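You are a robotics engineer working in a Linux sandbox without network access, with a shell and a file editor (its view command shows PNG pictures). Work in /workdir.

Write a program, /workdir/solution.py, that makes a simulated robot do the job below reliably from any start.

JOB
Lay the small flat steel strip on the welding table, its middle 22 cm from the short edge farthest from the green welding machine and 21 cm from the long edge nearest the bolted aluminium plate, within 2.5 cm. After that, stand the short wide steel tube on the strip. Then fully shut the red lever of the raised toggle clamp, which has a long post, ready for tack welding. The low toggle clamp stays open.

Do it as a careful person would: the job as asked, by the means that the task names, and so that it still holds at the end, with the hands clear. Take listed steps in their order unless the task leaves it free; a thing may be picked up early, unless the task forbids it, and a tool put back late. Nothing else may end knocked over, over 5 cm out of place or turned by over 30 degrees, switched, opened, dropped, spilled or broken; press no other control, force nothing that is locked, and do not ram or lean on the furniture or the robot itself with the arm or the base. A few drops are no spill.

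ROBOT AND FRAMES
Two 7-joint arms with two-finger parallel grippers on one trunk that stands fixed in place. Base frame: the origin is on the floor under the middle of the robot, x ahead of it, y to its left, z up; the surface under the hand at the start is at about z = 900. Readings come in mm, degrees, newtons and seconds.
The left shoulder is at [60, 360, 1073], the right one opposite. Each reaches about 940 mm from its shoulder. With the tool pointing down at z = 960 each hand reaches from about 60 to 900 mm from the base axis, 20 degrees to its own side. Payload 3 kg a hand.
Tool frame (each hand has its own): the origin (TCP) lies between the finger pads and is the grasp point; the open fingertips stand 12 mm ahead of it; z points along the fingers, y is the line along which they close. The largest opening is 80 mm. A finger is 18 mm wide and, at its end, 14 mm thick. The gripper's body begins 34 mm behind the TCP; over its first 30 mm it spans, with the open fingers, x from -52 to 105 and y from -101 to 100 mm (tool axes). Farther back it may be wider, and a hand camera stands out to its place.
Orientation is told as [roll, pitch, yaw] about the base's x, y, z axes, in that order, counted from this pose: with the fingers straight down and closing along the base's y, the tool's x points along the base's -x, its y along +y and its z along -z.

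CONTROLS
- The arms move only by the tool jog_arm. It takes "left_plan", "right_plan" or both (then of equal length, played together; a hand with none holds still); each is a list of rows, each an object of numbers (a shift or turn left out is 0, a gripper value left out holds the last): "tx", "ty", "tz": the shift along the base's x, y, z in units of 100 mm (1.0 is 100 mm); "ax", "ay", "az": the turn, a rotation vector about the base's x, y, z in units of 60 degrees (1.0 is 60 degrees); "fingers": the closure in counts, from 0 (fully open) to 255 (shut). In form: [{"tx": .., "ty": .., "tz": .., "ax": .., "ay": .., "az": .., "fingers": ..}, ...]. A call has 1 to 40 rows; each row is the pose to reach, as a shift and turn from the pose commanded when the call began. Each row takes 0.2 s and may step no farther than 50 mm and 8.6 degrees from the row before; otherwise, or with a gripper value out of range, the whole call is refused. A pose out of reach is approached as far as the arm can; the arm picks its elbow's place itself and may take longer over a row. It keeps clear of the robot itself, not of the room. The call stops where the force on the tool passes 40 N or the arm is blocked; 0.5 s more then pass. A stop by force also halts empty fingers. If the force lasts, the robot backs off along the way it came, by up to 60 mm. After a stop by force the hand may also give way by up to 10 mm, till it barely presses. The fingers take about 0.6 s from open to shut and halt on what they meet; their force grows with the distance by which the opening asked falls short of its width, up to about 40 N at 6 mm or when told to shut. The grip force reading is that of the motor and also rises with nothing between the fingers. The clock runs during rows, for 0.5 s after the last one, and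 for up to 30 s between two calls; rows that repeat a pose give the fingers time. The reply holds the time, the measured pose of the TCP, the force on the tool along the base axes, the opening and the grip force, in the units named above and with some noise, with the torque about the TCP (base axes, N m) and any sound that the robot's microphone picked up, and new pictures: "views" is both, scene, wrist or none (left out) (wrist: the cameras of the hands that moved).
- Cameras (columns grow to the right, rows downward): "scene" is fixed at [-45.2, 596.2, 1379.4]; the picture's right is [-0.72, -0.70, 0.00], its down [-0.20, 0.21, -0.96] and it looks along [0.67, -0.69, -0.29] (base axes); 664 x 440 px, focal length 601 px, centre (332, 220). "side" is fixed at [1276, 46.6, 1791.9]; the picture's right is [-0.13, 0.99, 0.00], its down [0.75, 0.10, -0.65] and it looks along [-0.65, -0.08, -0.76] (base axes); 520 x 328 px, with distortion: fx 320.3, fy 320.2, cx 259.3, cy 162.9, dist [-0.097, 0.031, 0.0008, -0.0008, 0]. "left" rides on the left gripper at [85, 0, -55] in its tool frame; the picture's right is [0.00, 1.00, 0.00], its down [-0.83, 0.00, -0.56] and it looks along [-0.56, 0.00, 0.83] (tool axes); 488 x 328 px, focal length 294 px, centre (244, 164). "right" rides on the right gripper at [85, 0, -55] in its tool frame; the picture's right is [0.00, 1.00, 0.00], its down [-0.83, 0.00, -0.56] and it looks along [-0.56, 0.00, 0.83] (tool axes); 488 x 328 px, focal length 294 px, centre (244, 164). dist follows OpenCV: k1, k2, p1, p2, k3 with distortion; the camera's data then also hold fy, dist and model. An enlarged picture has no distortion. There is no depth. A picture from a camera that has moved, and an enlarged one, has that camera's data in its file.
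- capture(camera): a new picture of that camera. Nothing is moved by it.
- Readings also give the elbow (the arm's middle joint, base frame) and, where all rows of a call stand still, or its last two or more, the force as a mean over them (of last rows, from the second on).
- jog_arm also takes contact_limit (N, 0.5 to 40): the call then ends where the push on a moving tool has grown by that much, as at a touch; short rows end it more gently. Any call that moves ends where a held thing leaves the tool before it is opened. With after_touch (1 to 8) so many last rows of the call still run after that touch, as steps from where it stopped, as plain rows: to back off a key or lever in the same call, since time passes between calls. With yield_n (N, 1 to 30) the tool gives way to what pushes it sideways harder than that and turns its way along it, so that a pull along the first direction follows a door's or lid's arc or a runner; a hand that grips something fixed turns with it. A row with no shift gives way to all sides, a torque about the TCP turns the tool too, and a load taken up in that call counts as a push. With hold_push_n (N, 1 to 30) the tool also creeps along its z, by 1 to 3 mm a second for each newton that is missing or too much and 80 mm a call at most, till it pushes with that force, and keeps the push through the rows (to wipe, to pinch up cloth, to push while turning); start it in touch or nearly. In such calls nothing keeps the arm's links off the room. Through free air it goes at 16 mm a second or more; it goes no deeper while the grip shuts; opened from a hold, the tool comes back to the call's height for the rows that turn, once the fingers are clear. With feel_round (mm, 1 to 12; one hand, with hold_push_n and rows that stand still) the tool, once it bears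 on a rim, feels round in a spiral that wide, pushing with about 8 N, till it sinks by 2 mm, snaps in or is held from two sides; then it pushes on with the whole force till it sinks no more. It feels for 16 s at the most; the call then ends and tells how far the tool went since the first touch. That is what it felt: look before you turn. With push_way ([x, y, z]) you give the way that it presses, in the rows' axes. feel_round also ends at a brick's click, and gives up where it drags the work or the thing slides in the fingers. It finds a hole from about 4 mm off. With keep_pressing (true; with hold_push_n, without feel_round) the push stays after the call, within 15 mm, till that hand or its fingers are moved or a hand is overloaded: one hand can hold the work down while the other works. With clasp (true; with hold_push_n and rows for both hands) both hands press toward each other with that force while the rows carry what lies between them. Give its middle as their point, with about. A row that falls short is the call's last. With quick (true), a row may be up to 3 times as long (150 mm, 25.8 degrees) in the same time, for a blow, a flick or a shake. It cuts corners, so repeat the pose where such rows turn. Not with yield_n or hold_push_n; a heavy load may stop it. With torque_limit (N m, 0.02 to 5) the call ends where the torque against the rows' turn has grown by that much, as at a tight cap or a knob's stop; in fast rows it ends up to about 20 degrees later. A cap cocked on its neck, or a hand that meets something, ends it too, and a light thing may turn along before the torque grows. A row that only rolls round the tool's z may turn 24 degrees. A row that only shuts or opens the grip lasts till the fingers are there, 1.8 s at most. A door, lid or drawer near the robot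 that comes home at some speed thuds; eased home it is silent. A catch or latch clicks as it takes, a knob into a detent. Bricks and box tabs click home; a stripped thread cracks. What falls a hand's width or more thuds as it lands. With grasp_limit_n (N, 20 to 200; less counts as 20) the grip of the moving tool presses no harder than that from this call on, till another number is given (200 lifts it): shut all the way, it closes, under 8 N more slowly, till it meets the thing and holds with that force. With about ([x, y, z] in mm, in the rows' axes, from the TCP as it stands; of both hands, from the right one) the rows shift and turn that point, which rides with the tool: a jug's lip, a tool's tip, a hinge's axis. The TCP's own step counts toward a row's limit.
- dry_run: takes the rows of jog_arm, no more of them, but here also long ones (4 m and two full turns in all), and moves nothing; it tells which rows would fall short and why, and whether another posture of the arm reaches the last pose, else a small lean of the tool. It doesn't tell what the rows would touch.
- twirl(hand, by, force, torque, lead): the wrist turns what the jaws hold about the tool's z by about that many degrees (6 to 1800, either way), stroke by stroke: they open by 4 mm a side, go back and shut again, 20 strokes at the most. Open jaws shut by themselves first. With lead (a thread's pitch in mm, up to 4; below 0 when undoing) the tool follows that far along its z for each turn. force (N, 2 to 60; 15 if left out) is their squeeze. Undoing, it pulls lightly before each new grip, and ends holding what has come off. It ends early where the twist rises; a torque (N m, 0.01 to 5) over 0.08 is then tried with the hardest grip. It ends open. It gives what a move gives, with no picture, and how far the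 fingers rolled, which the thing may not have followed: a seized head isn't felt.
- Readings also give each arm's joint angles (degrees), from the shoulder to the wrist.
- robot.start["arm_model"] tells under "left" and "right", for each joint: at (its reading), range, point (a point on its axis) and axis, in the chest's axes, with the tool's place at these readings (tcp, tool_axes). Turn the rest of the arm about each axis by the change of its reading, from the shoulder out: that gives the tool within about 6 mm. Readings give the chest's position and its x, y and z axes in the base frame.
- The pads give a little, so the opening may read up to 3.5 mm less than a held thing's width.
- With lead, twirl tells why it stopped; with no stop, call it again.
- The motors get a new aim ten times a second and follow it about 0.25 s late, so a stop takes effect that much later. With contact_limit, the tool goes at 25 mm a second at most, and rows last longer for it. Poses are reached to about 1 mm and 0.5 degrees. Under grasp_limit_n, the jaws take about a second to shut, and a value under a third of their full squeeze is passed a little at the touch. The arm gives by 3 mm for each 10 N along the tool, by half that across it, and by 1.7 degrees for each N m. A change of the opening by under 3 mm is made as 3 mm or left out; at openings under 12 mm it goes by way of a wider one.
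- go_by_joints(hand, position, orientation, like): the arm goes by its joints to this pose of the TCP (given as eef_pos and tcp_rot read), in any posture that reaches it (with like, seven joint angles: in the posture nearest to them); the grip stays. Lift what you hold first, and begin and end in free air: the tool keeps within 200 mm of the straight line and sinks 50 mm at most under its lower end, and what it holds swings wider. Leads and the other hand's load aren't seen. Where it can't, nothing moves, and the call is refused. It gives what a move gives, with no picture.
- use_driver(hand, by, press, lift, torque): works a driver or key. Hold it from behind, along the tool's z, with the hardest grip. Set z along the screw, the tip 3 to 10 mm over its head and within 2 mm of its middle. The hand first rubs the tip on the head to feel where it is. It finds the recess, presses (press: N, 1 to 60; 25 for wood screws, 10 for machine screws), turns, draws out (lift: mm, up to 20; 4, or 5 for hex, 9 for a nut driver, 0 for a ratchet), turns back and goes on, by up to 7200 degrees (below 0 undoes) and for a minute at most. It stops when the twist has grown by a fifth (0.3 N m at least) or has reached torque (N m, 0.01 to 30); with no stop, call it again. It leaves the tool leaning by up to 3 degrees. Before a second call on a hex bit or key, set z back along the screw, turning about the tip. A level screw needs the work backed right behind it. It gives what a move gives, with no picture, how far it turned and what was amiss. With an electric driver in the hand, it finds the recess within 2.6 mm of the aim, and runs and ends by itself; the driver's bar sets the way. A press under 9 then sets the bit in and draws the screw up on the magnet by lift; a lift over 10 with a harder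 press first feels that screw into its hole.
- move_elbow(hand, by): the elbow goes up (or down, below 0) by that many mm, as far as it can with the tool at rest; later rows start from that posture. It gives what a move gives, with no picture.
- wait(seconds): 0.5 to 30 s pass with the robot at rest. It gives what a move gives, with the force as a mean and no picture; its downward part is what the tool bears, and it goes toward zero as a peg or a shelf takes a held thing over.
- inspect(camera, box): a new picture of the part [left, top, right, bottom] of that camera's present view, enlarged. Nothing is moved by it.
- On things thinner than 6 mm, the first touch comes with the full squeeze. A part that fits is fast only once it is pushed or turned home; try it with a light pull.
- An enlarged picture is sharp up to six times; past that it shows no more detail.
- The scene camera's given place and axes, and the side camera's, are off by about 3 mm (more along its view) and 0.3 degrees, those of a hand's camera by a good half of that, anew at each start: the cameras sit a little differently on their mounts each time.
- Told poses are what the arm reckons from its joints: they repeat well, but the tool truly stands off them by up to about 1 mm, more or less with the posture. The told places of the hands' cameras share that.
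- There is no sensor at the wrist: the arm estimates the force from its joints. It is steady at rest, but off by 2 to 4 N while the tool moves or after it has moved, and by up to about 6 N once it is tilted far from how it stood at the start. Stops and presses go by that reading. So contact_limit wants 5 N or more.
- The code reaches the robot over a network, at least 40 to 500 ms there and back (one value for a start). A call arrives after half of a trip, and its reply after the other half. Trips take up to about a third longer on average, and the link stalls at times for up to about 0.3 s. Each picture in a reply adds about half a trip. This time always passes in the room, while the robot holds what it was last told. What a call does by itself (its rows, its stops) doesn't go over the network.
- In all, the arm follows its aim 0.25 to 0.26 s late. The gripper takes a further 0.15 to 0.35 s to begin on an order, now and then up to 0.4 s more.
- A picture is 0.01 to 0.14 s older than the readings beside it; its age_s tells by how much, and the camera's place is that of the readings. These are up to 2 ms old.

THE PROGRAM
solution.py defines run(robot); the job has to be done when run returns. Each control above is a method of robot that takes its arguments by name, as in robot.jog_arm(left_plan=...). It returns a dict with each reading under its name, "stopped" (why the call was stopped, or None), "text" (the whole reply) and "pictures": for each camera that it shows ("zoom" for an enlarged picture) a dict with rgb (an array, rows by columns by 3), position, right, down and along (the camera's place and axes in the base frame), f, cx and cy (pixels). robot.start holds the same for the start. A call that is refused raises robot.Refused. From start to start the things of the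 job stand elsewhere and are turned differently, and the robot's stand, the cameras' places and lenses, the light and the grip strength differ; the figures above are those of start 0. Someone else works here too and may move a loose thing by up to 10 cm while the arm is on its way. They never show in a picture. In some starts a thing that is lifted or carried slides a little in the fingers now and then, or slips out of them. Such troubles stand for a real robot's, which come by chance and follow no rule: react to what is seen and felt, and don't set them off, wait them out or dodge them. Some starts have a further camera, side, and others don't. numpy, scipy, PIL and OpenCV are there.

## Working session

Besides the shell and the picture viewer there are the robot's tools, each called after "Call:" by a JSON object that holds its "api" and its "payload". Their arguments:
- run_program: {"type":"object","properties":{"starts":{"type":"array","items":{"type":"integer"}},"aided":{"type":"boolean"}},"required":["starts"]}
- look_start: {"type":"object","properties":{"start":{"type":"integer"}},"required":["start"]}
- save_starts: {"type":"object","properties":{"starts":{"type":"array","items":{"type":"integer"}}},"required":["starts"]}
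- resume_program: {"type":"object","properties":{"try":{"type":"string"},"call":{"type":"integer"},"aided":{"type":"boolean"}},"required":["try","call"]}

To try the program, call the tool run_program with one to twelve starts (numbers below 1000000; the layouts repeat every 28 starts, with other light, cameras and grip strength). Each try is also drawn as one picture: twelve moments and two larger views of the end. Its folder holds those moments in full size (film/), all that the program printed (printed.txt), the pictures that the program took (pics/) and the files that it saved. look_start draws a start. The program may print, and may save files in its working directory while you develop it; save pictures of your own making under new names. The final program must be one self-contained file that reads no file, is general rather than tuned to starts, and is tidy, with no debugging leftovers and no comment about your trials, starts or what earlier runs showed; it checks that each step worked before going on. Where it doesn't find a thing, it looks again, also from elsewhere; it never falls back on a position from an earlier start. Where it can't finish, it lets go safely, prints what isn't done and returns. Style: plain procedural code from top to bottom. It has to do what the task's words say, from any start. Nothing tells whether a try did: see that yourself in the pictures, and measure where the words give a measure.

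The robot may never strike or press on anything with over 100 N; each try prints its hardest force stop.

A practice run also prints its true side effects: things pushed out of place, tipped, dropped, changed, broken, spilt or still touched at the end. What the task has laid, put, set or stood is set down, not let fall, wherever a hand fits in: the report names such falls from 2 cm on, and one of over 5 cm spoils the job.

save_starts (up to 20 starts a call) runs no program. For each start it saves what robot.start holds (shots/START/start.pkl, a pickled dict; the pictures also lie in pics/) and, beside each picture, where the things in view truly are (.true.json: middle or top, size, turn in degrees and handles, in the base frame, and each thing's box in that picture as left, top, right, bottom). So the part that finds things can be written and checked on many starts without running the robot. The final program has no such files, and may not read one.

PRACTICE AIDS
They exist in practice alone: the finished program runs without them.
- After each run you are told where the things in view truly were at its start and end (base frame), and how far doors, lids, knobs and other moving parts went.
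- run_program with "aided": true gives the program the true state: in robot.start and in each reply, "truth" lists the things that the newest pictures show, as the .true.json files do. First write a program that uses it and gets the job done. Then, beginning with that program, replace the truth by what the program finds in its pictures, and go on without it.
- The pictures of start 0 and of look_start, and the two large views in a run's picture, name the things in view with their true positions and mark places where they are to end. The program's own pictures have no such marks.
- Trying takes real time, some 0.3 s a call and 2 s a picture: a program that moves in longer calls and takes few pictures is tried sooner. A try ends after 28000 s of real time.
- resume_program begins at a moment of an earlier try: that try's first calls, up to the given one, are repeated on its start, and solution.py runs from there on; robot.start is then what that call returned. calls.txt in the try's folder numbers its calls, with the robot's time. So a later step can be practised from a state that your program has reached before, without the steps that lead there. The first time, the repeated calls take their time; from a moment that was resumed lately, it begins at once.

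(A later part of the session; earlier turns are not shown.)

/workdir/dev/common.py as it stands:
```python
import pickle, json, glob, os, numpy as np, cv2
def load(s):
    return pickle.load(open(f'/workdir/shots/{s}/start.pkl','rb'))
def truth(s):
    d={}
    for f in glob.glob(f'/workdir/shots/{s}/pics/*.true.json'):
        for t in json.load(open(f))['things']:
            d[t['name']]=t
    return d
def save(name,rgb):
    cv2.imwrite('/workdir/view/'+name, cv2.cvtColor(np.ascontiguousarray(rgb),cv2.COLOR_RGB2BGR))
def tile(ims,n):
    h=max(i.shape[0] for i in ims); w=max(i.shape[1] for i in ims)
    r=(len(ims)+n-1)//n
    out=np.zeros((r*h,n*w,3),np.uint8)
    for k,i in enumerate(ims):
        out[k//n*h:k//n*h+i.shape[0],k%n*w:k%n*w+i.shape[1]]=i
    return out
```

View /workdir/view/s0.png

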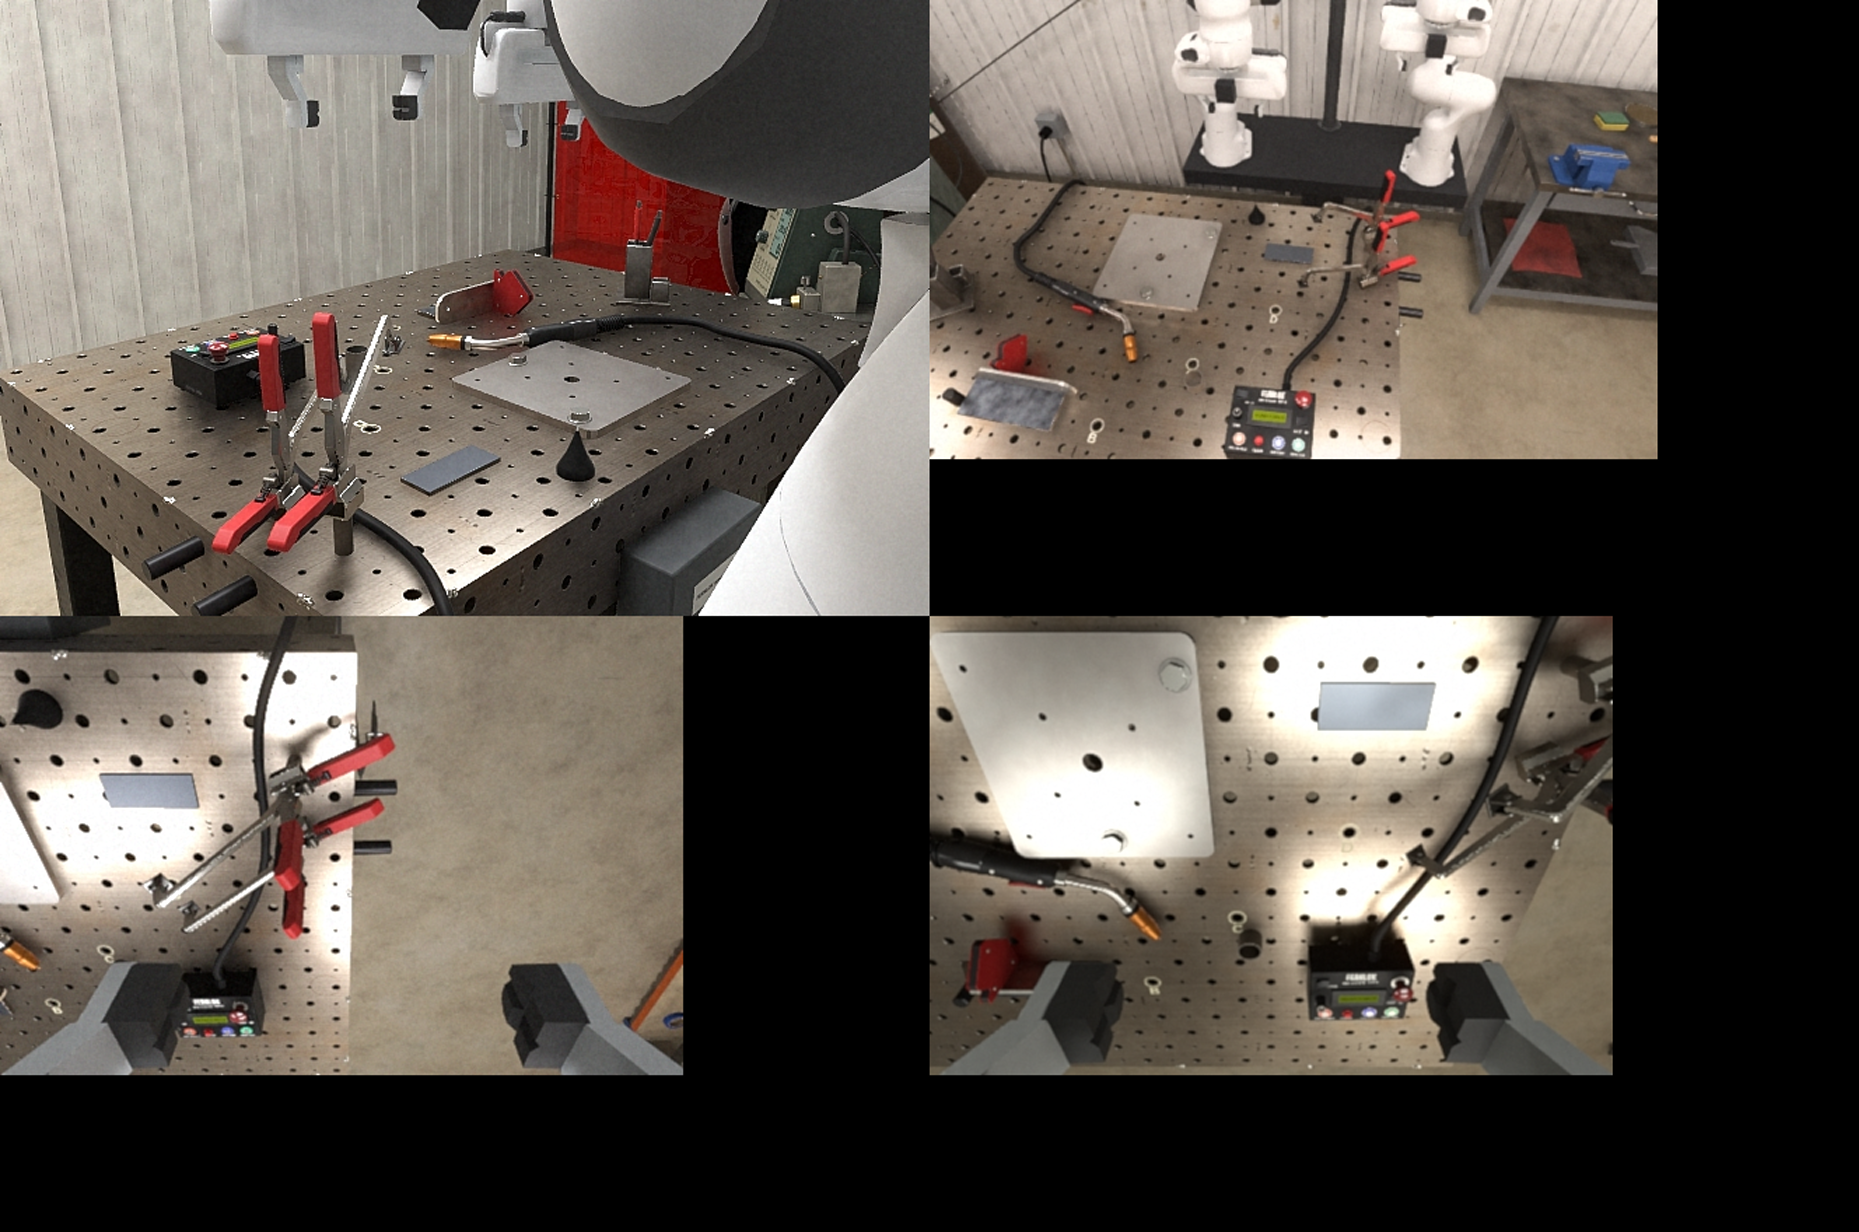

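```bash
cd /workdir/dev; python3 -c "
from common import *
names=set()
for s in range(28):
    st=load(s); t=truth(s); names|=set(t)
    g=lambda n,k: t.get(n,{}).get(k)
    print(s,'tbl',g('welding table rear corner','top'),g('welding table rear corner','yaw'),'strip',g('steel coupon','centre'),g('steel coupon','yaw'),g('steel coupon','size'),'tube',g('tube offcut','centre'),g('tube offcut','size'),'piv',g('raised bench clamp lever','pivot'),g('raised bench clamp lever','axis'),g('raised bench clamp lever','now'),g('raised bench clamp lever','shut_open'),'low',g('low bench clamp lever','pivot'),g('low bench clamp lever','axis'),'cone',g('black pointer cone','centre'), list(st['pictures']), st['pictures']['scene']['position'], st['pictures']['left']['f'])
print(names)
for c in ['scene','side']:
  for k in range(2):
    ims=[cv2.resize(load(s)['pictures'][c]['rgb'],(520,340),interpolation=cv2.INTER_AREA) for s in range(14*k,14*k+14)]
    save(f'{c}{k}.png',tile(ims,4))
"
```

```text
0 tbl [650.0, -60.0, 900.0] 90.0 strip [604.0, -51.0, 903.0] -180.0 [50.0, 120.0, 6.0] tube [960.0, -194.0, 915.0] [38.0, 38.0, 30.0] piv [560.0, 147.0, 1006.0] [-0.89, -0.45, 0.0] 0.7 [118.0, 0.0] low [665.0, 141.0, 959.0] [-0.88, -0.47, 0.0] cone [497.0, -153.0, 928.0] ['scene', 'right', 'left', 'side'] [ -45.2  596.2 1379.4] 294.2
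1 tbl [650.0, -110.0, 900.0] 90.0 strip [558.0, -35.0, 903.0] -180.0 [50.0, 120.0, 6.0] tube [979.0, -229.0, 915.0] [38.0, 38.0, 30.0] piv [560.0, 97.0, 1006.0] [-0.89, -0.45, 0.0] 0.7 [118.0, 0.0] low [665.0, 91.0, 959.0] [-0.88, -0.47, 0.0] cone [497.0, -337.0, 928.0] ['scene', 'right', 'left', 'side'] [ 275.2  865.1 1342.1] 294.2
2 tbl [600.0, -110.0, 900.0] 90.0 strip [543.0, -43.0, 903.0] -180.0 [50.0, 120.0, 6.0] tube [972.0, -307.0, 915.0] [38.0, 38.0, 30.0] piv [510.0, 98.0, 1006.0] [-0.89, -0.46, 0.0] 0.7 [118.0, 0.0] low [615.0, 91.0, 959.0] [-0.88, -0.47, 0.0] cone [447.0, -337.0, 928.0] ['scene', 'right', 'left', 'side'] [   70.5 -1244.2  1323.9] 294.2
3 tbl [600.0, -110.0, 900.0] 90.0 strip [638.0, -209.0, 903.0] -180.0 [50.0, 120.0, 6.0] tube [886.0, -230.0, 915.0] [38.0, 38.0, 30.0] piv [510.0, 97.0, 1006.0] [-0.89, -0.45, 0.0] 0.7 [118.0, 0.0] low [615.0, 91.0, 959.0] [-0.88, -0.47, 0.0] cone [419.0, -317.0, 928.0] ['scene', 'right', 'left', 'side'] [   91.2 -1115.2  1573.2] 294.2
4 tbl [650.0, -160.0, 900.0] 90.0 strip [741.0, -267.0, 903.0] 180.0 [50.0, 120.0, 6.0] tube [904.0, -348.0, 915.0] [38.0, 38.0, 30.0] piv [560.0, 47.0, 1006.0] [-0.89, -0.45, 0.0] 0.7 [118.0, 0.0] low [665.0, 41.0, 959.0] [-0.88, -0.47, 0.0] cone [497.0, -251.0, 928.0] ['scene', 'right', 'left', 'side'] [1507.9 -221.8 1266.2] 294.2
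5 tbl [650.0, -110.0, 900.0] 90.0 strip [552.0, -68.0, 903.0] 180.0 [50.0, 120.0, 6.0] tube [906.0, -150.0, 915.0] [38.0, 38.0, 30.0] piv [560.0, 97.0, 1006.0] [-0.89, -0.45, 0.0] 0.7 [118.0, 0.0] low [665.0, 91.0, 959.0] [-0.88, -0.47, 0.0] cone [497.0, -317.0, 928.0] ['scene', 'right', 'left', 'side'] [  231.2 -1142.4  1366.1] 294.2
6 tbl [650.0, -60.0, 900.0] 90.0 strip [650.0, -48.0, 903.0] -180.0 [50.0, 120.0, 6.0] tube [852.0, -98.0, 915.0] [38.0, 38.0, 30.0] piv [560.0, 148.0, 1006.0] [-0.89, -0.46, 0.0] 0.7 [118.0, 0.0] low [665.0, 141.0, 959.0] [-0.88, -0.47, 0.0] cone [473.0, -272.0, 928.0] ['scene', 'right', 'left', 'side'] [ 232.9 -726.8 1328. ] 294.2
7 tbl [650.0, -110.0, 900.0] 90.0 strip [587.0, -90.0, 903.0] -180.0 [50.0, 120.0, 6.0] tube [907.0, 13.0, 915.0] [38.0, 38.0, 30.0] piv [560.0, 97.0, 1006.0] [-0.89, -0.45, 0.0] 0.7 [118.0, 0.0] low [665.0, 91.0, 959.0] [-0.88, -0.47, 0.0] cone [497.0, -214.0, 928.0] ['scene', 'right', 'left', 'side'] [  98.1  715.4 1290.2] 294.2
8 tbl [650.0, -60.0, 900.0] 90.0 strip [574.0, 22.0, 903.0] 180.0 [50.0, 120.0, 6.0] tube [859.0, -225.0, 915.0] [38.0, 38.0, 30.0] piv [560.0, 147.0, 1006.0] [-0.89, -0.45, 0.0] 0.7 [118.0, 0.0] low [665.0, 141.0, 959.0] [-0.88, -0.47, 0.0] cone [470.0, -277.0, 928.0] ['scene', 'right', 'left', 'side'] [ 292.8 -796.9 1415.1] 294.2
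9 tbl [650.0, -60.0, 900.0] 90.0 strip [648.0, -111.0, 903.0] 180.0 [50.0, 120.0, 6.0] tube [854.0, -27.0, 915.0] [38.0, 38.0, 30.0] piv [560.0, 147.0, 1006.0] [-0.89, -0.45, 0.0] 0.7 [118.0, 0.0] low [665.0, 141.0, 959.0] [-0.88, -0.47, 0.0] cone None ['scene', 'right', 'left', 'side'] [1254.8 -419.7 1298.5] 294.2
10 tbl [550.0, -110.0, 900.0] 90.0 strip [409.0, -208.0, 903.0] -180.0 [50.0, 120.0, 6.0] tube [894.0, -207.0, 915.0] [38.0, 38.0, 30.0] piv [460.0, 97.0, 1006.0] [-0.89, -0.45, 0.0] 0.7 [118.0, 0.0] low [565.0, 91.0, 959.0] [-0.88, -0.47, 0.0] cone [372.0, -327.0, 928.0] ['scene', 'right', 'left', 'side'] [ 513.7 -897.6 1382.3] 294.2
11 tbl [650.0, -160.0, 900.0] 90.0 strip [557.0, -209.0, 903.0] -180.0 [50.0, 120.0, 6.0] tube [910.0, -273.0, 915.0] [38.0, 38.0, 30.0] piv [560.0, 47.0, 1006.0] [-0.89, -0.45, 0.0] 0.7 [118.0, 0.0] low [665.0, 41.0, 959.0] [-0.88, -0.47, 0.0] cone [497.0, -367.0, 928.0] ['scene', 'right', 'left', 'side'] [1478.3 -165.8 1310.5] 294.2
12 tbl [600.0, -110.0, 900.0] 90.0 strip [521.0, -201.0, 903.0] -180.0 [50.0, 120.0, 6.0] tube [909.0, -223.0, 915.0] [38.0, 38.0, 30.0] piv [510.0, 97.0, 1006.0] [-0.89, -0.45, 0.0] 0.7 [118.0, 0.0] low [615.0, 91.0, 959.0] [-0.88, -0.47, 0.0] cone [423.0, -327.0, 928.0] ['scene', 'right', 'left', 'side'] [1221.9 -591.8 1476.6] 294.2
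13 tbl [650.0, -60.0, 900.0] 90.0 strip [594.0, -38.0, 903.0] 180.0 [50.0, 120.0, 6.0] tube [826.0, -33.0, 915.0] [38.0, 38.0, 30.0] piv [560.0, 147.0, 1006.0] [-0.89, -0.45, 0.0] 0.7 [118.0, 0.0] low [665.0, 141.0, 959.0] [-0.88, -0.47, 0.0] cone None ['scene', 'right', 'left', 'side'] [ 186.9  878.1 1259.5] 294.2
14 tbl [600.0, -160.0, 900.0] 90.0 strip [747.0, -127.0, 903.0] -180.0 [50.0, 120.0, 6.0] tube [786.0, -248.0, 915.0] [38.0, 38.0, 30.0] piv [510.0, 48.0, 1006.0] [-0.89, -0.46, 0.0] 0.7 [118.0, 0.0] low [615.0, 41.0, 959.0] [-0.88, -0.47, 0.0] cone [447.0, -250.0, 928.0] ['scene', 'right', 'left', 'side'] [1276.3 -438.2 1318.9] 294.2
15 tbl [500.0, -160.0, 900.0] 90.0 strip [409.0, -187.0, 903.0] -180.0 [50.0, 120.0, 6.0] tube [805.0, -340.0, 915.0] [38.0, 38.0, 30.0] piv [410.0, 47.0, 1006.0] [-0.89, -0.46, 0.0] 0.7 [118.0, 0.0] low [515.0, 41.0, 959.0] [-0.88, -0.47, 0.0] cone None ['scene', 'right', 'left', 'side'] [1227.9 -630.8 1281.9] 294.2
16 tbl [650.0, -110.0, 900.0] 90.0 strip [534.0, -83.0, 903.0] -180.0 [50.0, 120.0, 6.0] tube [887.0, -198.0, 915.0] [38.0, 38.0, 30.0] piv [560.0, 98.0, 1006.0] [-0.89, -0.46, 0.0] 0.7 [118.0, 0.0] low [665.0, 91.0, 959.0] [-0.88, -0.47, 0.0] cone [497.0, -237.0, 928.0] ['scene', 'right', 'left', 'side'] [1303.2 -511.9 1284.3] 294.2
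17 tbl [650.0, -160.0, 900.0] 90.0 strip [702.0, -128.0, 903.0] -180.0 [50.0, 120.0, 6.0] tube [814.0, 20.0, 915.0] [38.0, 38.0, 30.0] piv [560.0, 47.0, 1006.0] [-0.89, -0.45, 0.0] 0.7 [118.0, 0.0] low [665.0, 41.0, 959.0] [-0.88, -0.47, 0.0] cone [497.0, -265.0, 928.0] ['scene', 'right', 'left', 'side'] [1407.3 -165.  1285.9] 294.2
18 tbl [550.0, -210.0, 900.0] 90.0 strip [426.0, -151.0, 903.0] -180.0 [50.0, 120.0, 6.0] tube [865.0, -57.0, 915.0] [38.0, 38.0, 30.0] piv [460.0, -3.0, 1006.0] [-0.89, -0.45, 0.0] 0.7 [118.0, 0.0] low [565.0, -9.0, 959.0] [-0.88, -0.47, 0.0] cone None ['scene', 'right', 'left', 'side'] [ 126.6  675.4 1338.3] 294.2
19 tbl [650.0, -60.0, 900.0] 90.0 strip [680.0, -111.0, 903.0] -180.0 [50.0, 120.0, 6.0] tube [865.0, -234.0, 915.0] [38.0, 38.0, 30.0] piv [560.0, 147.0, 1006.0] [-0.89, -0.45, 0.0] 0.7 [118.0, 0.0] low [665.0, 141.0, 959.0] [-0.88, -0.47, 0.0] cone [497.0, -165.0, 928.0] ['scene', 'right', 'left', 'side'] [ -18.7 -661.5 1276.2] 294.2
20 tbl [650.0, -110.0, 900.0] 90.0 strip [525.0, -72.0, 903.0] -180.0 [50.0, 120.0, 6.0] tube [945.0, -283.0, 915.0] [38.0, 38.0, 30.0] piv [560.0, 98.0, 1006.0] [-0.89, -0.46, 0.0] 0.7 [118.0, 0.0] low [665.0, 91.0, 959.0] [-0.88, -0.47, 0.0] cone [497.0, -214.0, 928.0] ['scene', 'right', 'left', 'side'] [1768.7 -409.2 1558.7] 294.2
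21 tbl [700.0, -160.0, 900.0] 90.0 strip [809.0, -137.0, 903.0] 180.0 [50.0, 120.0, 6.0] tube [933.0, -131.0, 915.0] [38.0, 38.0, 30.0] piv [610.0, 47.0, 1006.0] [-0.89, -0.45, 0.0] 0.7 [118.0, 0.0] low [715.0, 41.0, 959.0] [-0.88, -0.47, 0.0] cone [547.0, -268.0, 928.0] ['scene', 'right', 'left', 'side'] [1159.1 -665.7 1333.3] 294.2
22 tbl [650.0, -110.0, 900.0] 90.0 strip [777.0, -98.0, 903.0] -180.0 [50.0, 120.0, 6.0] tube [956.0, -258.0, 915.0] [38.0, 38.0, 30.0] piv [560.0, 98.0, 1006.0] [-0.89, -0.46, 0.0] 0.7 [118.0, 0.0] low [665.0, 91.0, 959.0] [-0.88, -0.47, 0.0] cone [474.0, -327.0, 928.0] ['scene', 'right', 'left', 'side'] [1814.4 -428.4 1370.2] 294.2
23 tbl [650.0, -110.0, 900.0] 90.0 strip [717.0, -171.0, 903.0] 180.0 [50.0, 120.0, 6.0] tube [828.0, -201.0, 915.0] [38.0, 38.0, 30.0] piv [560.0, 97.0, 1006.0] [-0.89, -0.45, 0.0] 0.7 [118.0, 0.0] low [665.0, 91.0, 959.0] [-0.88, -0.47, 0.0] cone None ['scene', 'right', 'left', 'side'] [ -21.6 -637.2 1281. ] 294.2
24 tbl [500.0, -160.0, 900.0] 90.0 strip [456.0, -193.0, 903.0] 180.0 [50.0, 120.0, 6.0] tube [790.0, 42.0, 915.0] [38.0, 38.0, 30.0] piv [410.0, 47.0, 1006.0] [-0.89, -0.45, 0.0] 0.7 [118.0, 0.0] low [515.0, 41.0, 959.0] [-0.88, -0.47, 0.0] cone [347.0, -288.0, 928.0] ['scene', 'right', 'left', 'side'] [ 176.7  716.  1413. ] 294.2
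25 tbl [650.0, -60.0, 900.0] 90.0 strip [699.0, 16.0, 903.0] 180.0 [50.0, 120.0, 6.0] tube [913.0, -177.0, 915.0] [38.0, 38.0, 30.0] piv [560.0, 147.0, 1006.0] [-0.89, -0.45, 0.0] 0.7 [118.0, 0.0] low [665.0, 141.0, 959.0] [-0.88, -0.47, 0.0] cone [497.0, -162.0, 928.0] ['scene', 'right', 'left', 'side'] [ 843.9 -816.9 1288.4] 294.2
26 tbl [650.0, -110.0, 900.0] 90.0 strip [788.0, -98.0, 903.0] -180.0 [50.0, 120.0, 6.0] tube [860.0, -278.0, 915.0] [38.0, 38.0, 30.0] piv [560.0, 98.0, 1006.0] [-0.89, -0.46, 0.0] 0.7 [118.0, 0.0] low [665.0, 91.0, 959.0] [-0.88, -0.47, 0.0] cone [471.0, -322.0, 928.0] ['scene', 'right', 'left', 'side'] [1757.4 -357.5 1433. ] 294.2
27 tbl [600.0, -110.0, 900.0] 90.0 strip [629.0, -183.0, 903.0] -180.0 [50.0, 120.0, 6.0] tube [868.0, -299.0, 915.0] [38.0, 38.0, 30.0] piv [510.0, 98.0, 1006.0] [-0.89, -0.46, 0.0] 0.7 [118.0, 0.0] low [615.0, 91.0, 959.0] [-0.88, -0.47, 0.0] cone [447.0, -214.0, 928.0] ['scene', 'right', 'left', 'side'] [1203.9 -686.7 1308.4] 294.2
{'welding table rear corner', 'tube offcut', 'low bench clamp pad', 'black pointer cone', 'steel coupon', 'pendant power switch', 'low bench clamp lever', 'long stop pin', 'raised bench clamp arm', 'raised bench clamp pad', 'emergency stop button', 'torch trigger', 'torch nozzle', 'raised bench clamp lever', 'voltage trim knob', 'low bench clamp arm', 'welding torch', 'raised bench clamp', 'low bench clamp'}
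```

View /workdir/view/side0.png

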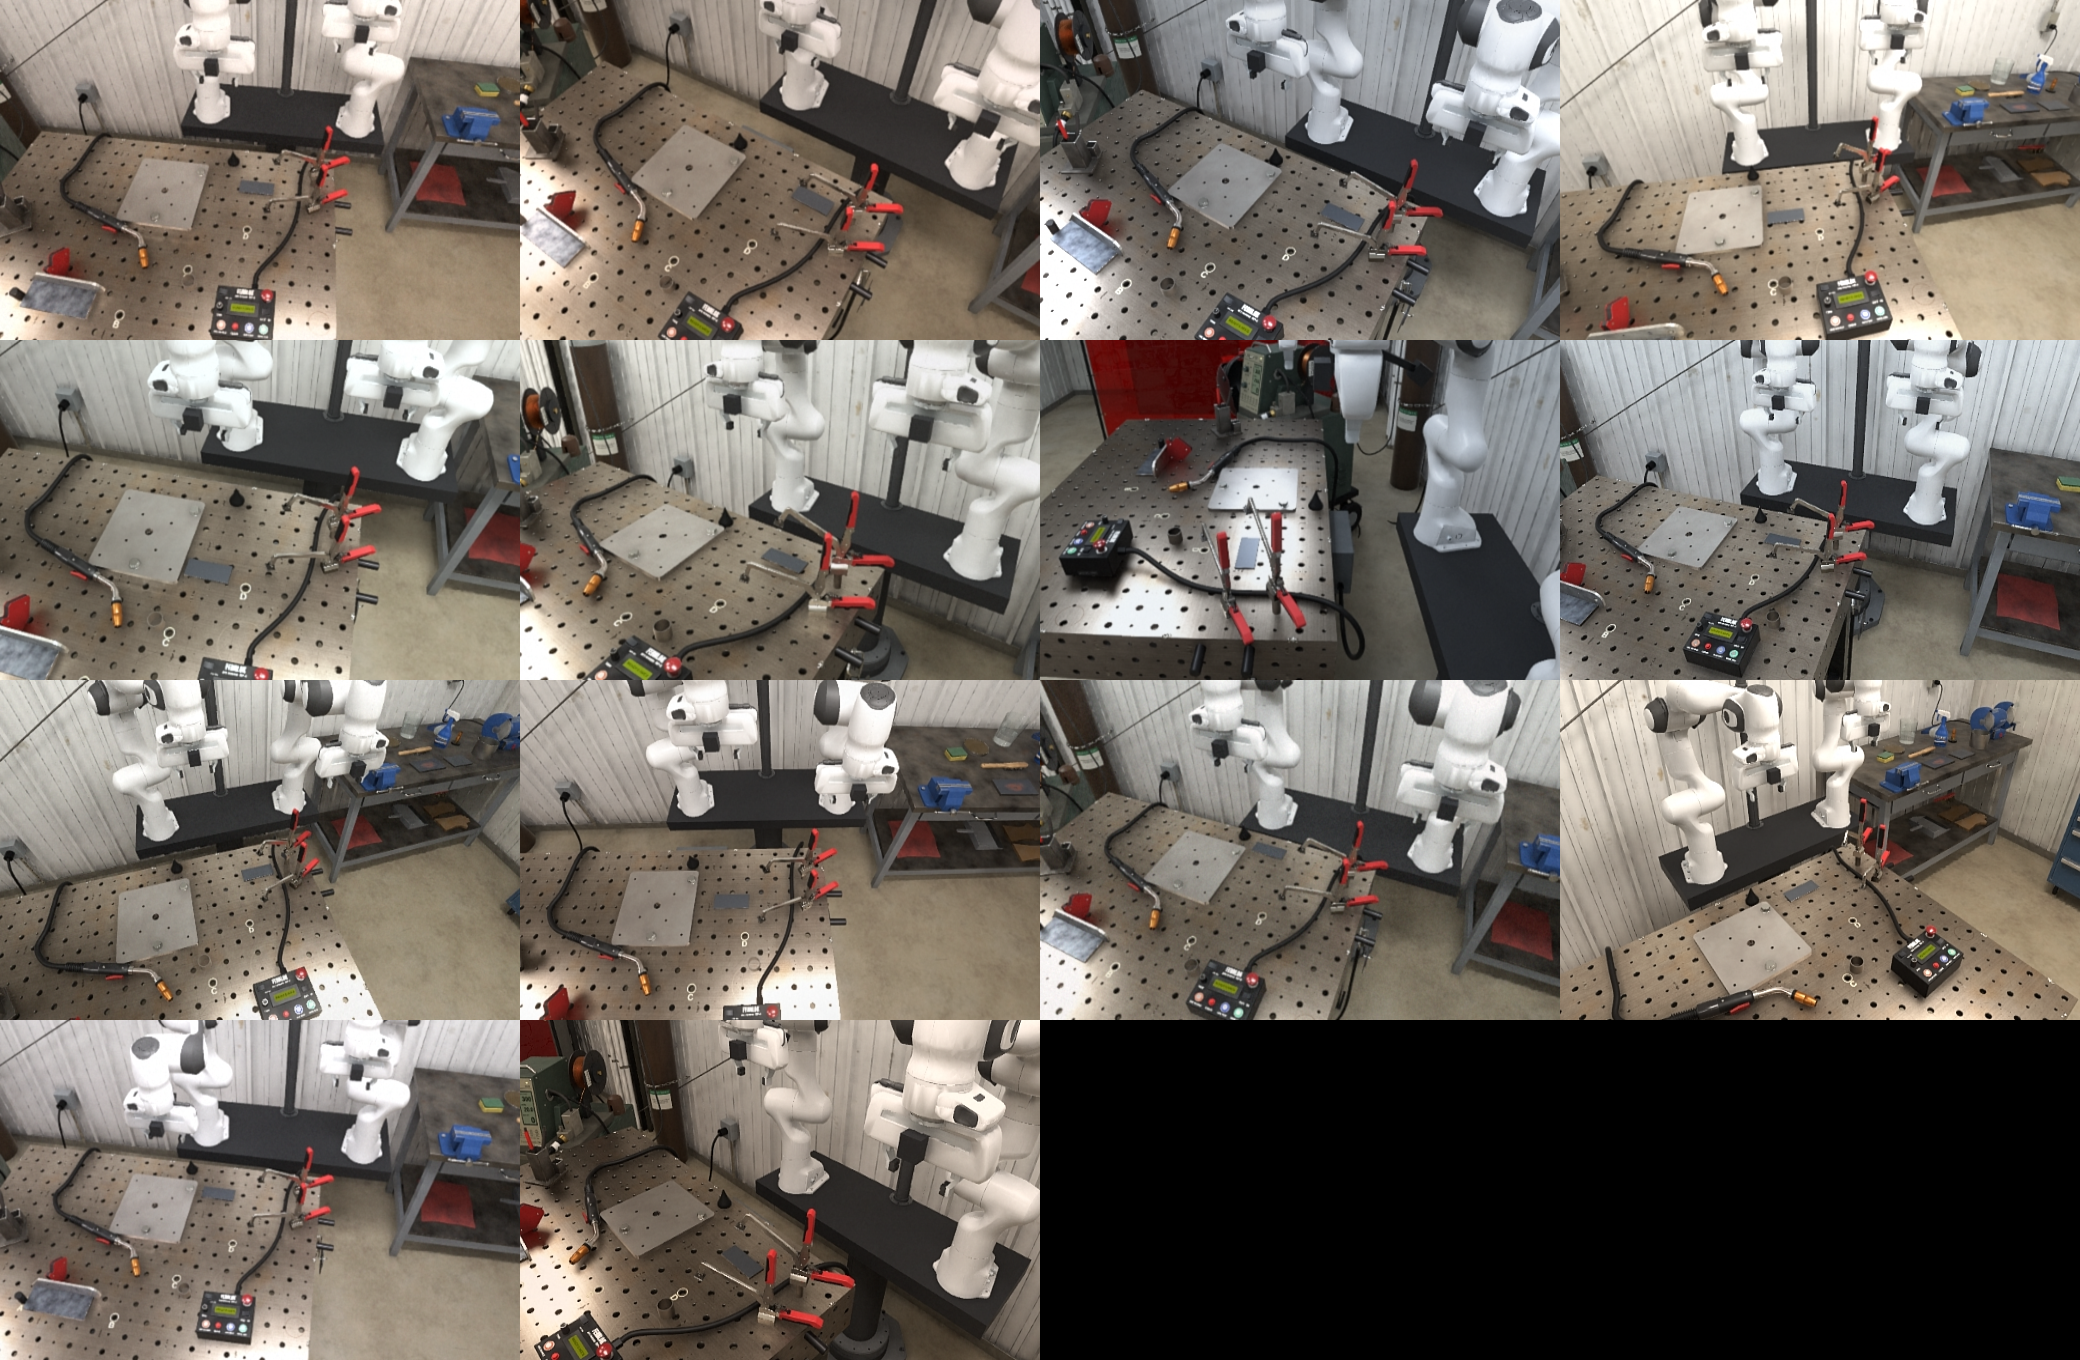

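View /workdir/view/scene1.png

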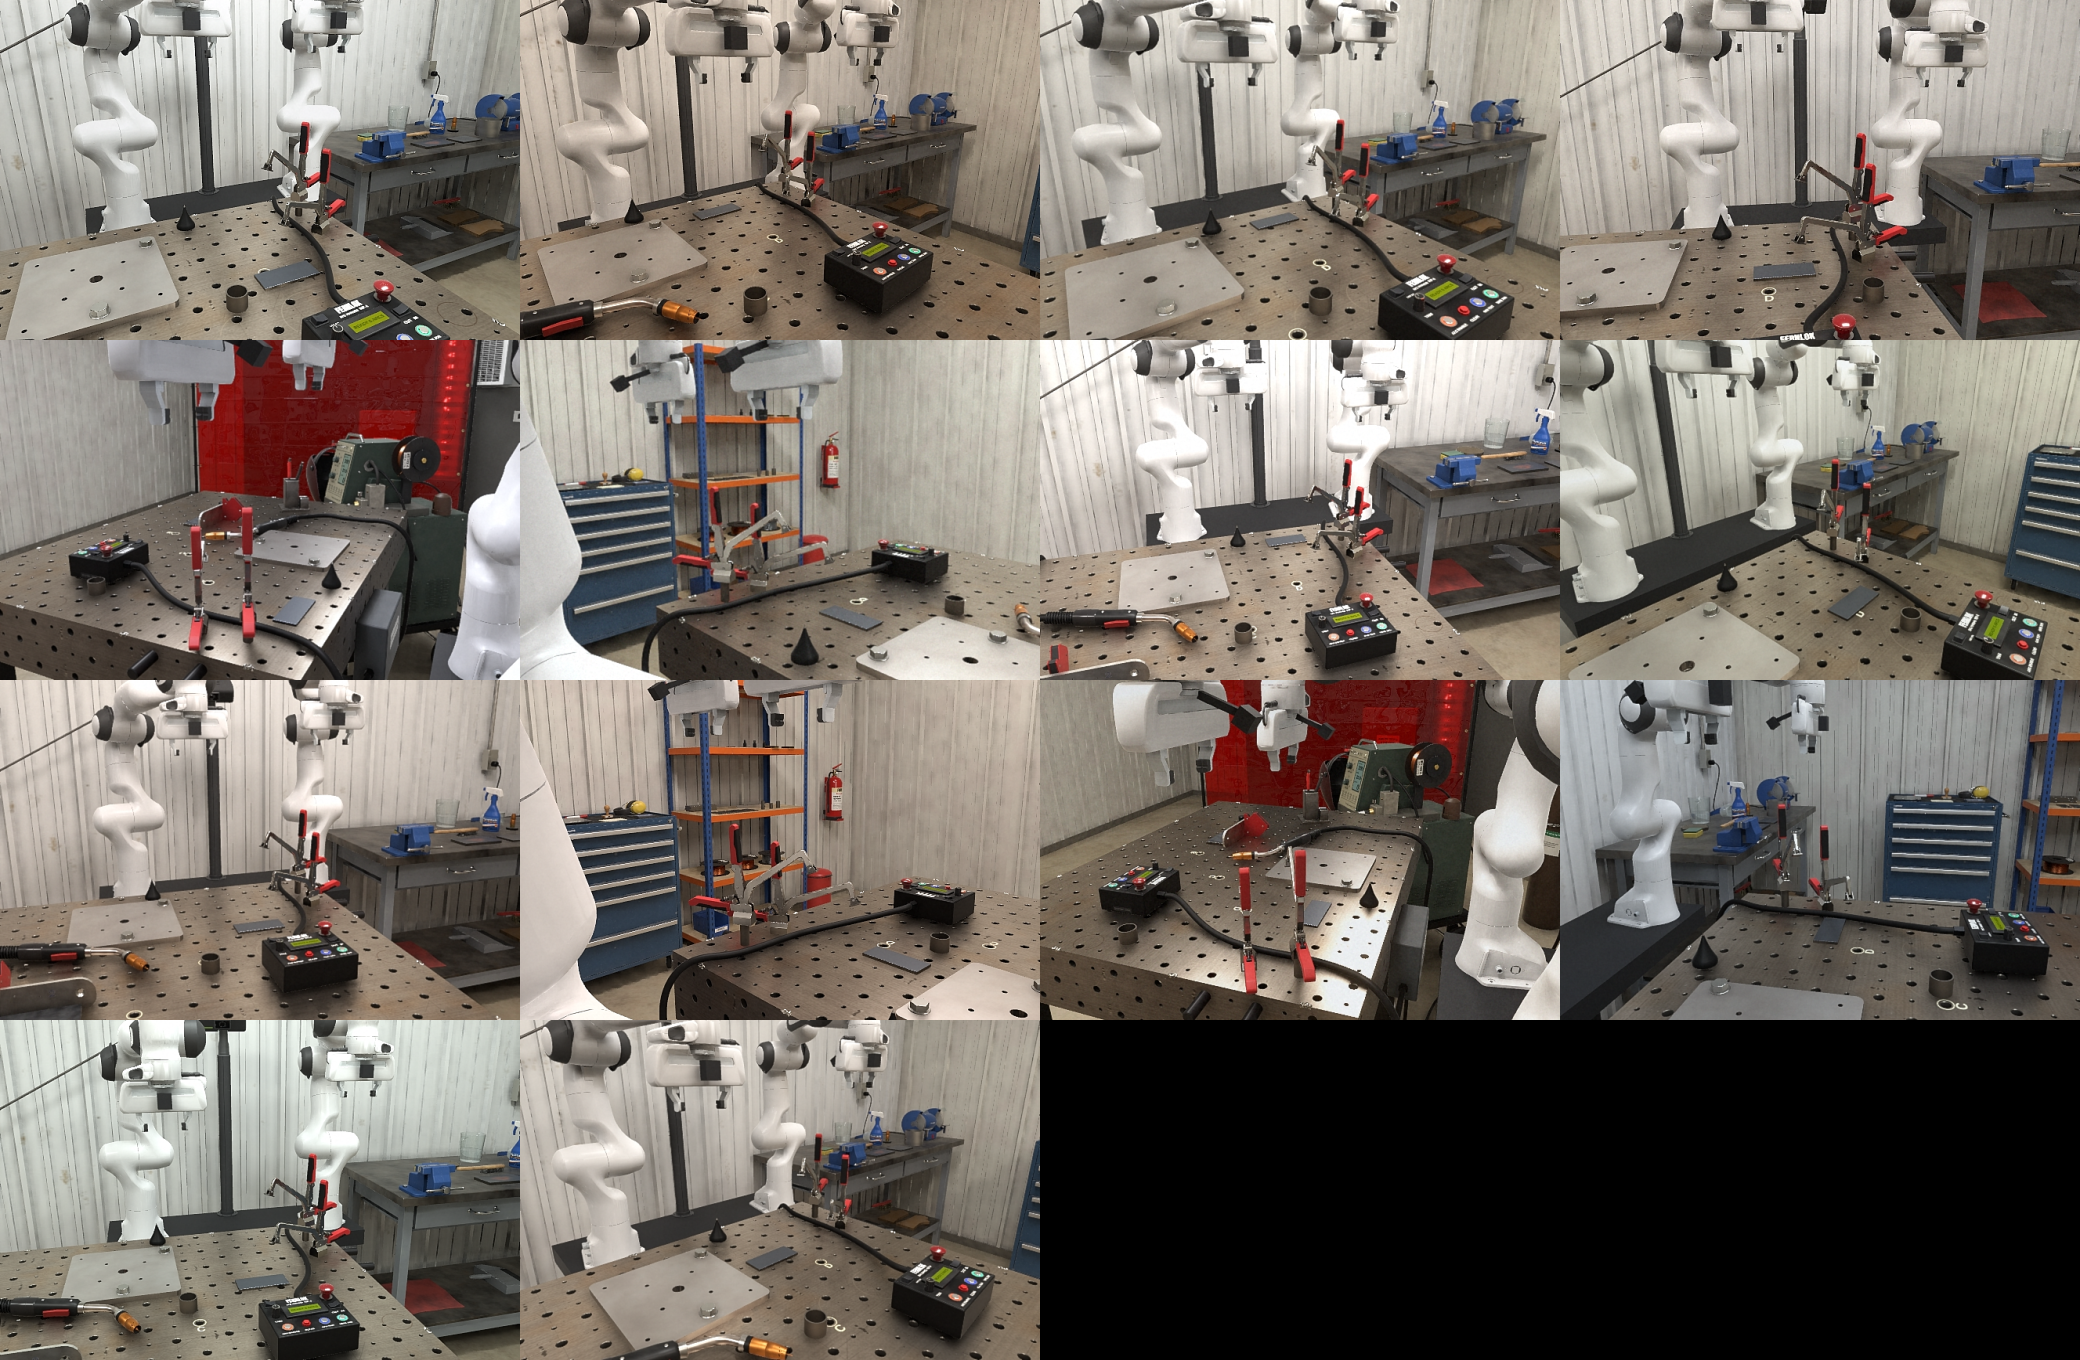

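```bash
cd /workdir; cat > dev/base.py <<'E'
import numpy as np, cv2, pickle
from scipy.spatial.transform import Rotation as Rot
R0 = np.diag([-1.0, 1.0, -1.0])
S = {}
def note(r):
    S['last'] = r
    return r
def pose(hand):
    r = S['last']
    return np.array(r[hand+'_eef_pos'], float), Rot.from_euler('xyz', r[hand+'_tcp_rot'], degrees=True).as_matrix() @ R0
def rpy(R):
    return Rot.from_matrix(R @ R0).as_euler('xyz', degrees=True)
def ori(r, p, y):
    return Rot.from_euler('xyz', [r, p, y], degrees=True).as_matrix() @ R0
def rows_to(p0, Ra, ways, step=40, turn=7.5, fingers=None):
    rows = []; p, R = p0, Ra
    for p1, R1 in ways:
        p1 = np.array(p1, float)
        rv = Rot.from_matrix(R1 @ R.T).as_rotvec()
        n = int(max(1, np.ceil(np.linalg.norm(p1-p)/step), np.ceil(np.degrees(np.linalg.norm(rv))/turn)))
        for k in range(1, n+1):
            pk = p + (p1-p)*k/n; Rk = Rot.from_rotvec(rv*k/n).as_matrix() @ R
            t = (pk-p0)/100; a = Rot.from_matrix(Rk @ Ra.T).as_rotvec(degrees=True)/60
            row = dict(zip(('tx','ty','tz','ax','ay','az'), map(float, (*t, *a))))
            if fingers is not None: row['fingers'] = fingers
            rows.append(row)
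        p, R = p1, R1
    return rows
def move(robot, hand, ways, step=40, turn=7.5, fingers=None, **kw):
    p0, Ra = pose(hand)
    r = note(robot.jog_arm(**{hand+'_plan': rows_to(p0, Ra, ways, step, turn, fingers)}, **kw))
    print(hand, r['time'], r[hand+'_eef_pos'], r[hand+'_tcp_rot'], 'F', r[hand+'_ft_force'], 'gap', r[hand+'_finger_gap'], 'q', r[hand+'_joint angles'], r['stopped'])
    return r
def keep(name, obj):
    pickle.dump(obj, open(name+'.pkl', 'wb'))
E
cat > dev/e1.py <<'E'
def run(robot):
    note(robot.start)
    pics = []
    for box in ([140,0,440,200],):
        r = robot.inspect(camera='scene', box=box); pics.append(r['pictures']['zoom']); print(r['text'])
    r = robot.inspect(camera='scene', box=[130,200,330,420]); pics.append(r['pictures']['zoom'])
    r = robot.inspect(camera='side', box=[230,110,380,220]); pics.append(r['pictures']['zoom'])
    # right hand looks at the clamps from the side
    for p, R in [((650,-200,1150), ori(0,0,90)), ((720,-150,1100), ori(0,-30,110)), ((450,-120,1100), ori(0,-20,50))]:
        r = move(robot, 'right', [(p, R)], views='both'); pics += list(r['pictures'].values())
        r = robot.inspect(camera='right', box=[122,40,366,204]); pics.append(r['pictures']['zoom'])
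    print(r['text'])
    r = move(robot, 'right', [((550,-250,1250), ori(0,0,0))])
    for p, R in [((380,100,1180), ori(0,-25,27)), ((400,250,1250), ori(0,0,0))]:
        r = move(robot, 'left', [(p, R)], views='both'); pics += list(r['pictures'].values())
        r = robot.inspect(camera='left', box=[122,40,366,204]); pics.append(r['pictures']['zoom'])
    print(r['text'])
    keep('pics', pics)
    print(robot.dry_run(right_plan=rows_to(*pose('right'), [((960,-194,925), ori(0,-55,10))], 1000, 1000))['text'])
E
cat dev/base.py dev/e1.py > solution.py
```

```text
(no output)
```

Call:
{"api": "run_program", "payload": {"starts": [0], "aided": true}}

```text
start 0: the program ran to its end; ended at 19 s after 15 calls; force stops 0; side effects: none; picture: runs/003_start0/film.png
truly, at the start (base frame, mm): steel coupon middle [604.0, -51.0, 903.0], turned -180.0 degrees; welding table rear corner top [650.0, -60.0, 900.0], turned 90.0 degrees; tube offcut middle [960.0, -194.0, 915.0], turned -149.0 degrees; raised bench clamp lever middle [556.0, 156.0, 1080.0], turned to 0.7 degrees (shut 118.0, open 0.0); raised bench clamp pad middle [628.0, 16.0, 1074.0], turned to -0.0 degrees (shut -25.0, open 35.0); raised bench clamp arm middle [588.0, 94.0, 1049.0], turned to 0.5 degrees (shut 0.0, open 43.0); low bench clamp lever middle [661.0, 150.0, 1033.0], turned to 0.3 degrees (shut 104.0, open 0.0); black pointer cone middle [497.0, -153.0, 928.0], turned 90.0 degrees; low bench clamp pad middle [741.0, -1.0, 988.0], turned to -0.0 degrees (shut -25.0, open 35.0); raised bench clamp middle [538.0, 191.0, 935.0], turned 117.0 degrees; low bench clamp arm middle [698.0, 80.0, 986.0], turned to 0.1 degrees (shut 0.0, open 28.0)
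truly, at the end (base frame, mm): steel coupon middle [604.0, -51.0, 903.0], turned -180.0 degrees; welding table rear corner top [650.0, -60.0, 900.0], turned 90.0 degrees; tube offcut middle [960.0, -194.0, 915.0], turned -149.0 degrees; raised bench clamp lever middle [556.0, 156.0, 1080.0], turned to 0.7 degrees (shut 118.0, open 0.0); raised bench clamp arm middle [588.0, 94.0, 1049.0], turned to 0.5 degrees (shut 0.0, open 43.0); raised bench clamp pad middle [628.0, 16.0, 1074.0], turned to -0.0 degrees (shut -25.0, open 35.0); raised bench clamp middle [538.0, 191.0, 935.0], turned 117.0 degrees; black pointer cone middle [497.0, -153.0, 928.0], turned 90.0 degrees; low bench clamp lever middle [661.0, 150.0, 1033.0], turned to 0.3 degrees (shut 104.0, open 0.0); low bench clamp pad middle [741.0, -1.0, 988.0], turned to -0.0 degrees (shut -25.0, open 35.0); low bench clamp middle [639.0, 190.0, 911.0], turned 118.0 degrees; low bench clamp arm middle [698.0, 80.0, 986.0], turned to 0.1 degrees (shut 0.0, open 28.0); long stop pin middle [613.0, 239.0, 873.0], turned -90.0 degrees
truly, parts that move: raised bench clamp lever turns from 118 (shut) to 0 (open) degrees: 0.7 at the start, 0.7 to 0.7 on the way, 0.7 at the end; raised bench clamp pad turns from -25 (shut) to 35 (open) degrees: -0 at the start, -0 to -0 on the way, -0 at the end; raised bench clamp arm turns from 0 (shut) to 43 (open) degrees: 0.5 at the start, 0.5 to 0.5 on the way, 0.5 at the end; low bench clamp lever turns from 104 (shut) to 0 (open) degrees: 0.3 at the start, 0.3 to 0.3 on the way, 0.3 at the end; low bench clamp pad turns from -25 (shut) to 35 (open) degrees: -0 at the start, -0 to -0 on the way, -0 at the end; low bench clamp arm turns from 0 (shut) to 28 (open) degrees: 0.1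 at the start, 0.1 to 0.1 on the way, 0.1 at the end; pendant power switch turns from -12 (shut) to 12 (open) degrees: 12 at the start, 12 to 12 on the way, 12 at the end; torch trigger turns from 0 (shut) to 9 (open) degrees: -0 at the start, -0 to -0 on the way, -0 at the end
2.20 times; it has an f, cx and cy of its own
right 4.3 [649.6, -200.1, 1149.8] [0.2, -0.1, 90.0] F [-1.1, 0.3, -0.3] gap 80.0 q [10.7, 9.1, 4.8, 95.3, -0.7, 75.9, -74.4] None
right 6.9 [720.7, -150.0, 1100.4] [-0.1, -29.9, 110.1] F [-0.6, -0.2, -0.2] gap 80.0 q [2.1, 29.3, 10.4, 76.0, 24.8, 80.9, -103.9] None
right 10.3 [449.8, -120.1, 1100.0] [0.0, -20.1, 49.8] F [-0.1, 0.7, -0.1] gap 80.0 q [7.5, -27.7, 21.5, 146.0, 25.1, 43.6, -37.3] None
2.00 times; it has an f, cx and cy of its own
right 13.4 [550.0, -250.1, 1249.7] [0.0, 0.3, -0.2] F [-0.7, 1.1, 0.0] gap 80.0 q [-12.7, -10.8, 22.6, 103.4, 4.2, 86.9, 9.4] None
left 15.3 [380.3, 100.5, 1179.9] [0.2, -25.1, 27.3] F [1.9, -2.6, 0.8] gap 80.0 q [6.9, -39.2, 33.8, 137.8, -2.0, 64.9, 64.4] None
left 17.9 [399.5, 249.9, 1249.7] [-0.4, 0.1, -0.5] F [0.6, 2.8, -2.2] gap 80.0 q [13.8, -35.5, 2.7, 126.0, 2.0, 89.4, 15.5] None
2.00 times; it has an f, cx and cy of its own
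every row is in reach
```

```bash
cd /workdir; ls -R runs/003_start0 | head -80; cat runs/003_start0/calls.txt | cut -c1-200; cd dev; python3 -c "
from common import *
P=pickle.load(open('/workdir/runs/003_start0/pics.pkl','rb'))
for i,p in enumerate(P): print(i,p['rgb'].shape,p['position'],p['f'])
save('a.png',tile([p['rgb'] for p in P[:9]],3))
save('b.png',tile([p['rgb'] for p in P[9:]],3))
"
```

```text
runs/003_start0:
calls.txt
film
film.png
pics
pics.pkl
printed.txt
solution.py

runs/003_start0/film:
00_0s.png
01_4s.png
02_4s.png
03_7s.png
04_7s.png
05_10s.png
06_10s.png
07_15s.png
08_15s.png
09_18s.png
10_18s.png
11_19s.png

runs/003_start0/pics:
000_left.json
000_left.png
000_right.json
000_right.png
000_scene.json
000_scene.png
000_side.json
000_side.png
001_zoom.json
001_zoom.png
002_zoom.json
002_zoom.png
003_zoom.json
003_zoom.png
004_right.json
004_right.png
004_scene.json
004_scene.png
005_zoom.json
005_zoom.png
006_right.json
006_right.png
006_scene.json
006_scene.png
007_zoom.json
007_zoom.png
008_right.json
008_right.png
008_scene.json
008_scene.png
009_zoom.json
009_zoom.png
011_left.json
011_left.png
011_scene.json
011_scene.png
012_zoom.json
012_zoom.png
013_left.json
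013_left.png
013_scene.json
013_scene.png
014_zoom.json
014_zoom.png
1 0.2 s inspect
2 0.6 s inspect
3 1.0 s inspect
4 4.3 s jog_arm
5 4.9 s inspect
6 6.9 s jog_arm
7 7.5 s inspect
8 10.3 s jog_arm
9 10.9 s inspect
10 13.4 s jog_arm
11 15.3 s jog_arm
12 15.9 s inspect
13 17.9 s jog_arm
14 18.5 s inspect
15 18.9 s dry_run
0 (440, 664, 3) [ -45.2  596.2 1379.4] 1323.0
1 (440, 664, 3) [ -45.2  596.2 1379.4] 1202.7
2 (327, 520, 3) [1276.    46.6 1791.9] 936.8
3 (440, 664, 3) [ -45.2  596.2 1379.4] 601.4
4 (328, 488, 3) [ 649.6 -285.4 1205.1] 294.2
5 (328, 488, 3) [ 649.6 -285.4 1205.1] 588.3
6 (440, 664, 3) [ -45.2  596.2 1379.4] 601.4
7 (328, 488, 3) [ 755.1 -245.1 1106.3] 294.2
8 (328, 488, 3) [ 754.8 -245.3 1106.3] 588.3
9 (440, 664, 3) [ -45.2  596.2 1379.4] 601.4
10 (328, 488, 3) [ 385.6 -195.7 1122.9] 294.2
11 (328, 488, 3) [ 386.7 -195.9 1122.9] 588.3
12 (440, 664, 3) [ -45.2  596.2 1379.4] 601.4
13 (328, 488, 3) [ 290.7   54.4 1193.4] 294.2
14 (328, 488, 3) [ 290.6   54.6 1193.8] 588.3
15 (440, 664, 3) [ -45.2  596.2 1379.4] 601.4
16 (328, 488, 3) [ 314.2  251.4 1304.6] 294.2
17 (328, 488, 3) [ 314.   251.  1304.6] 588.3
```

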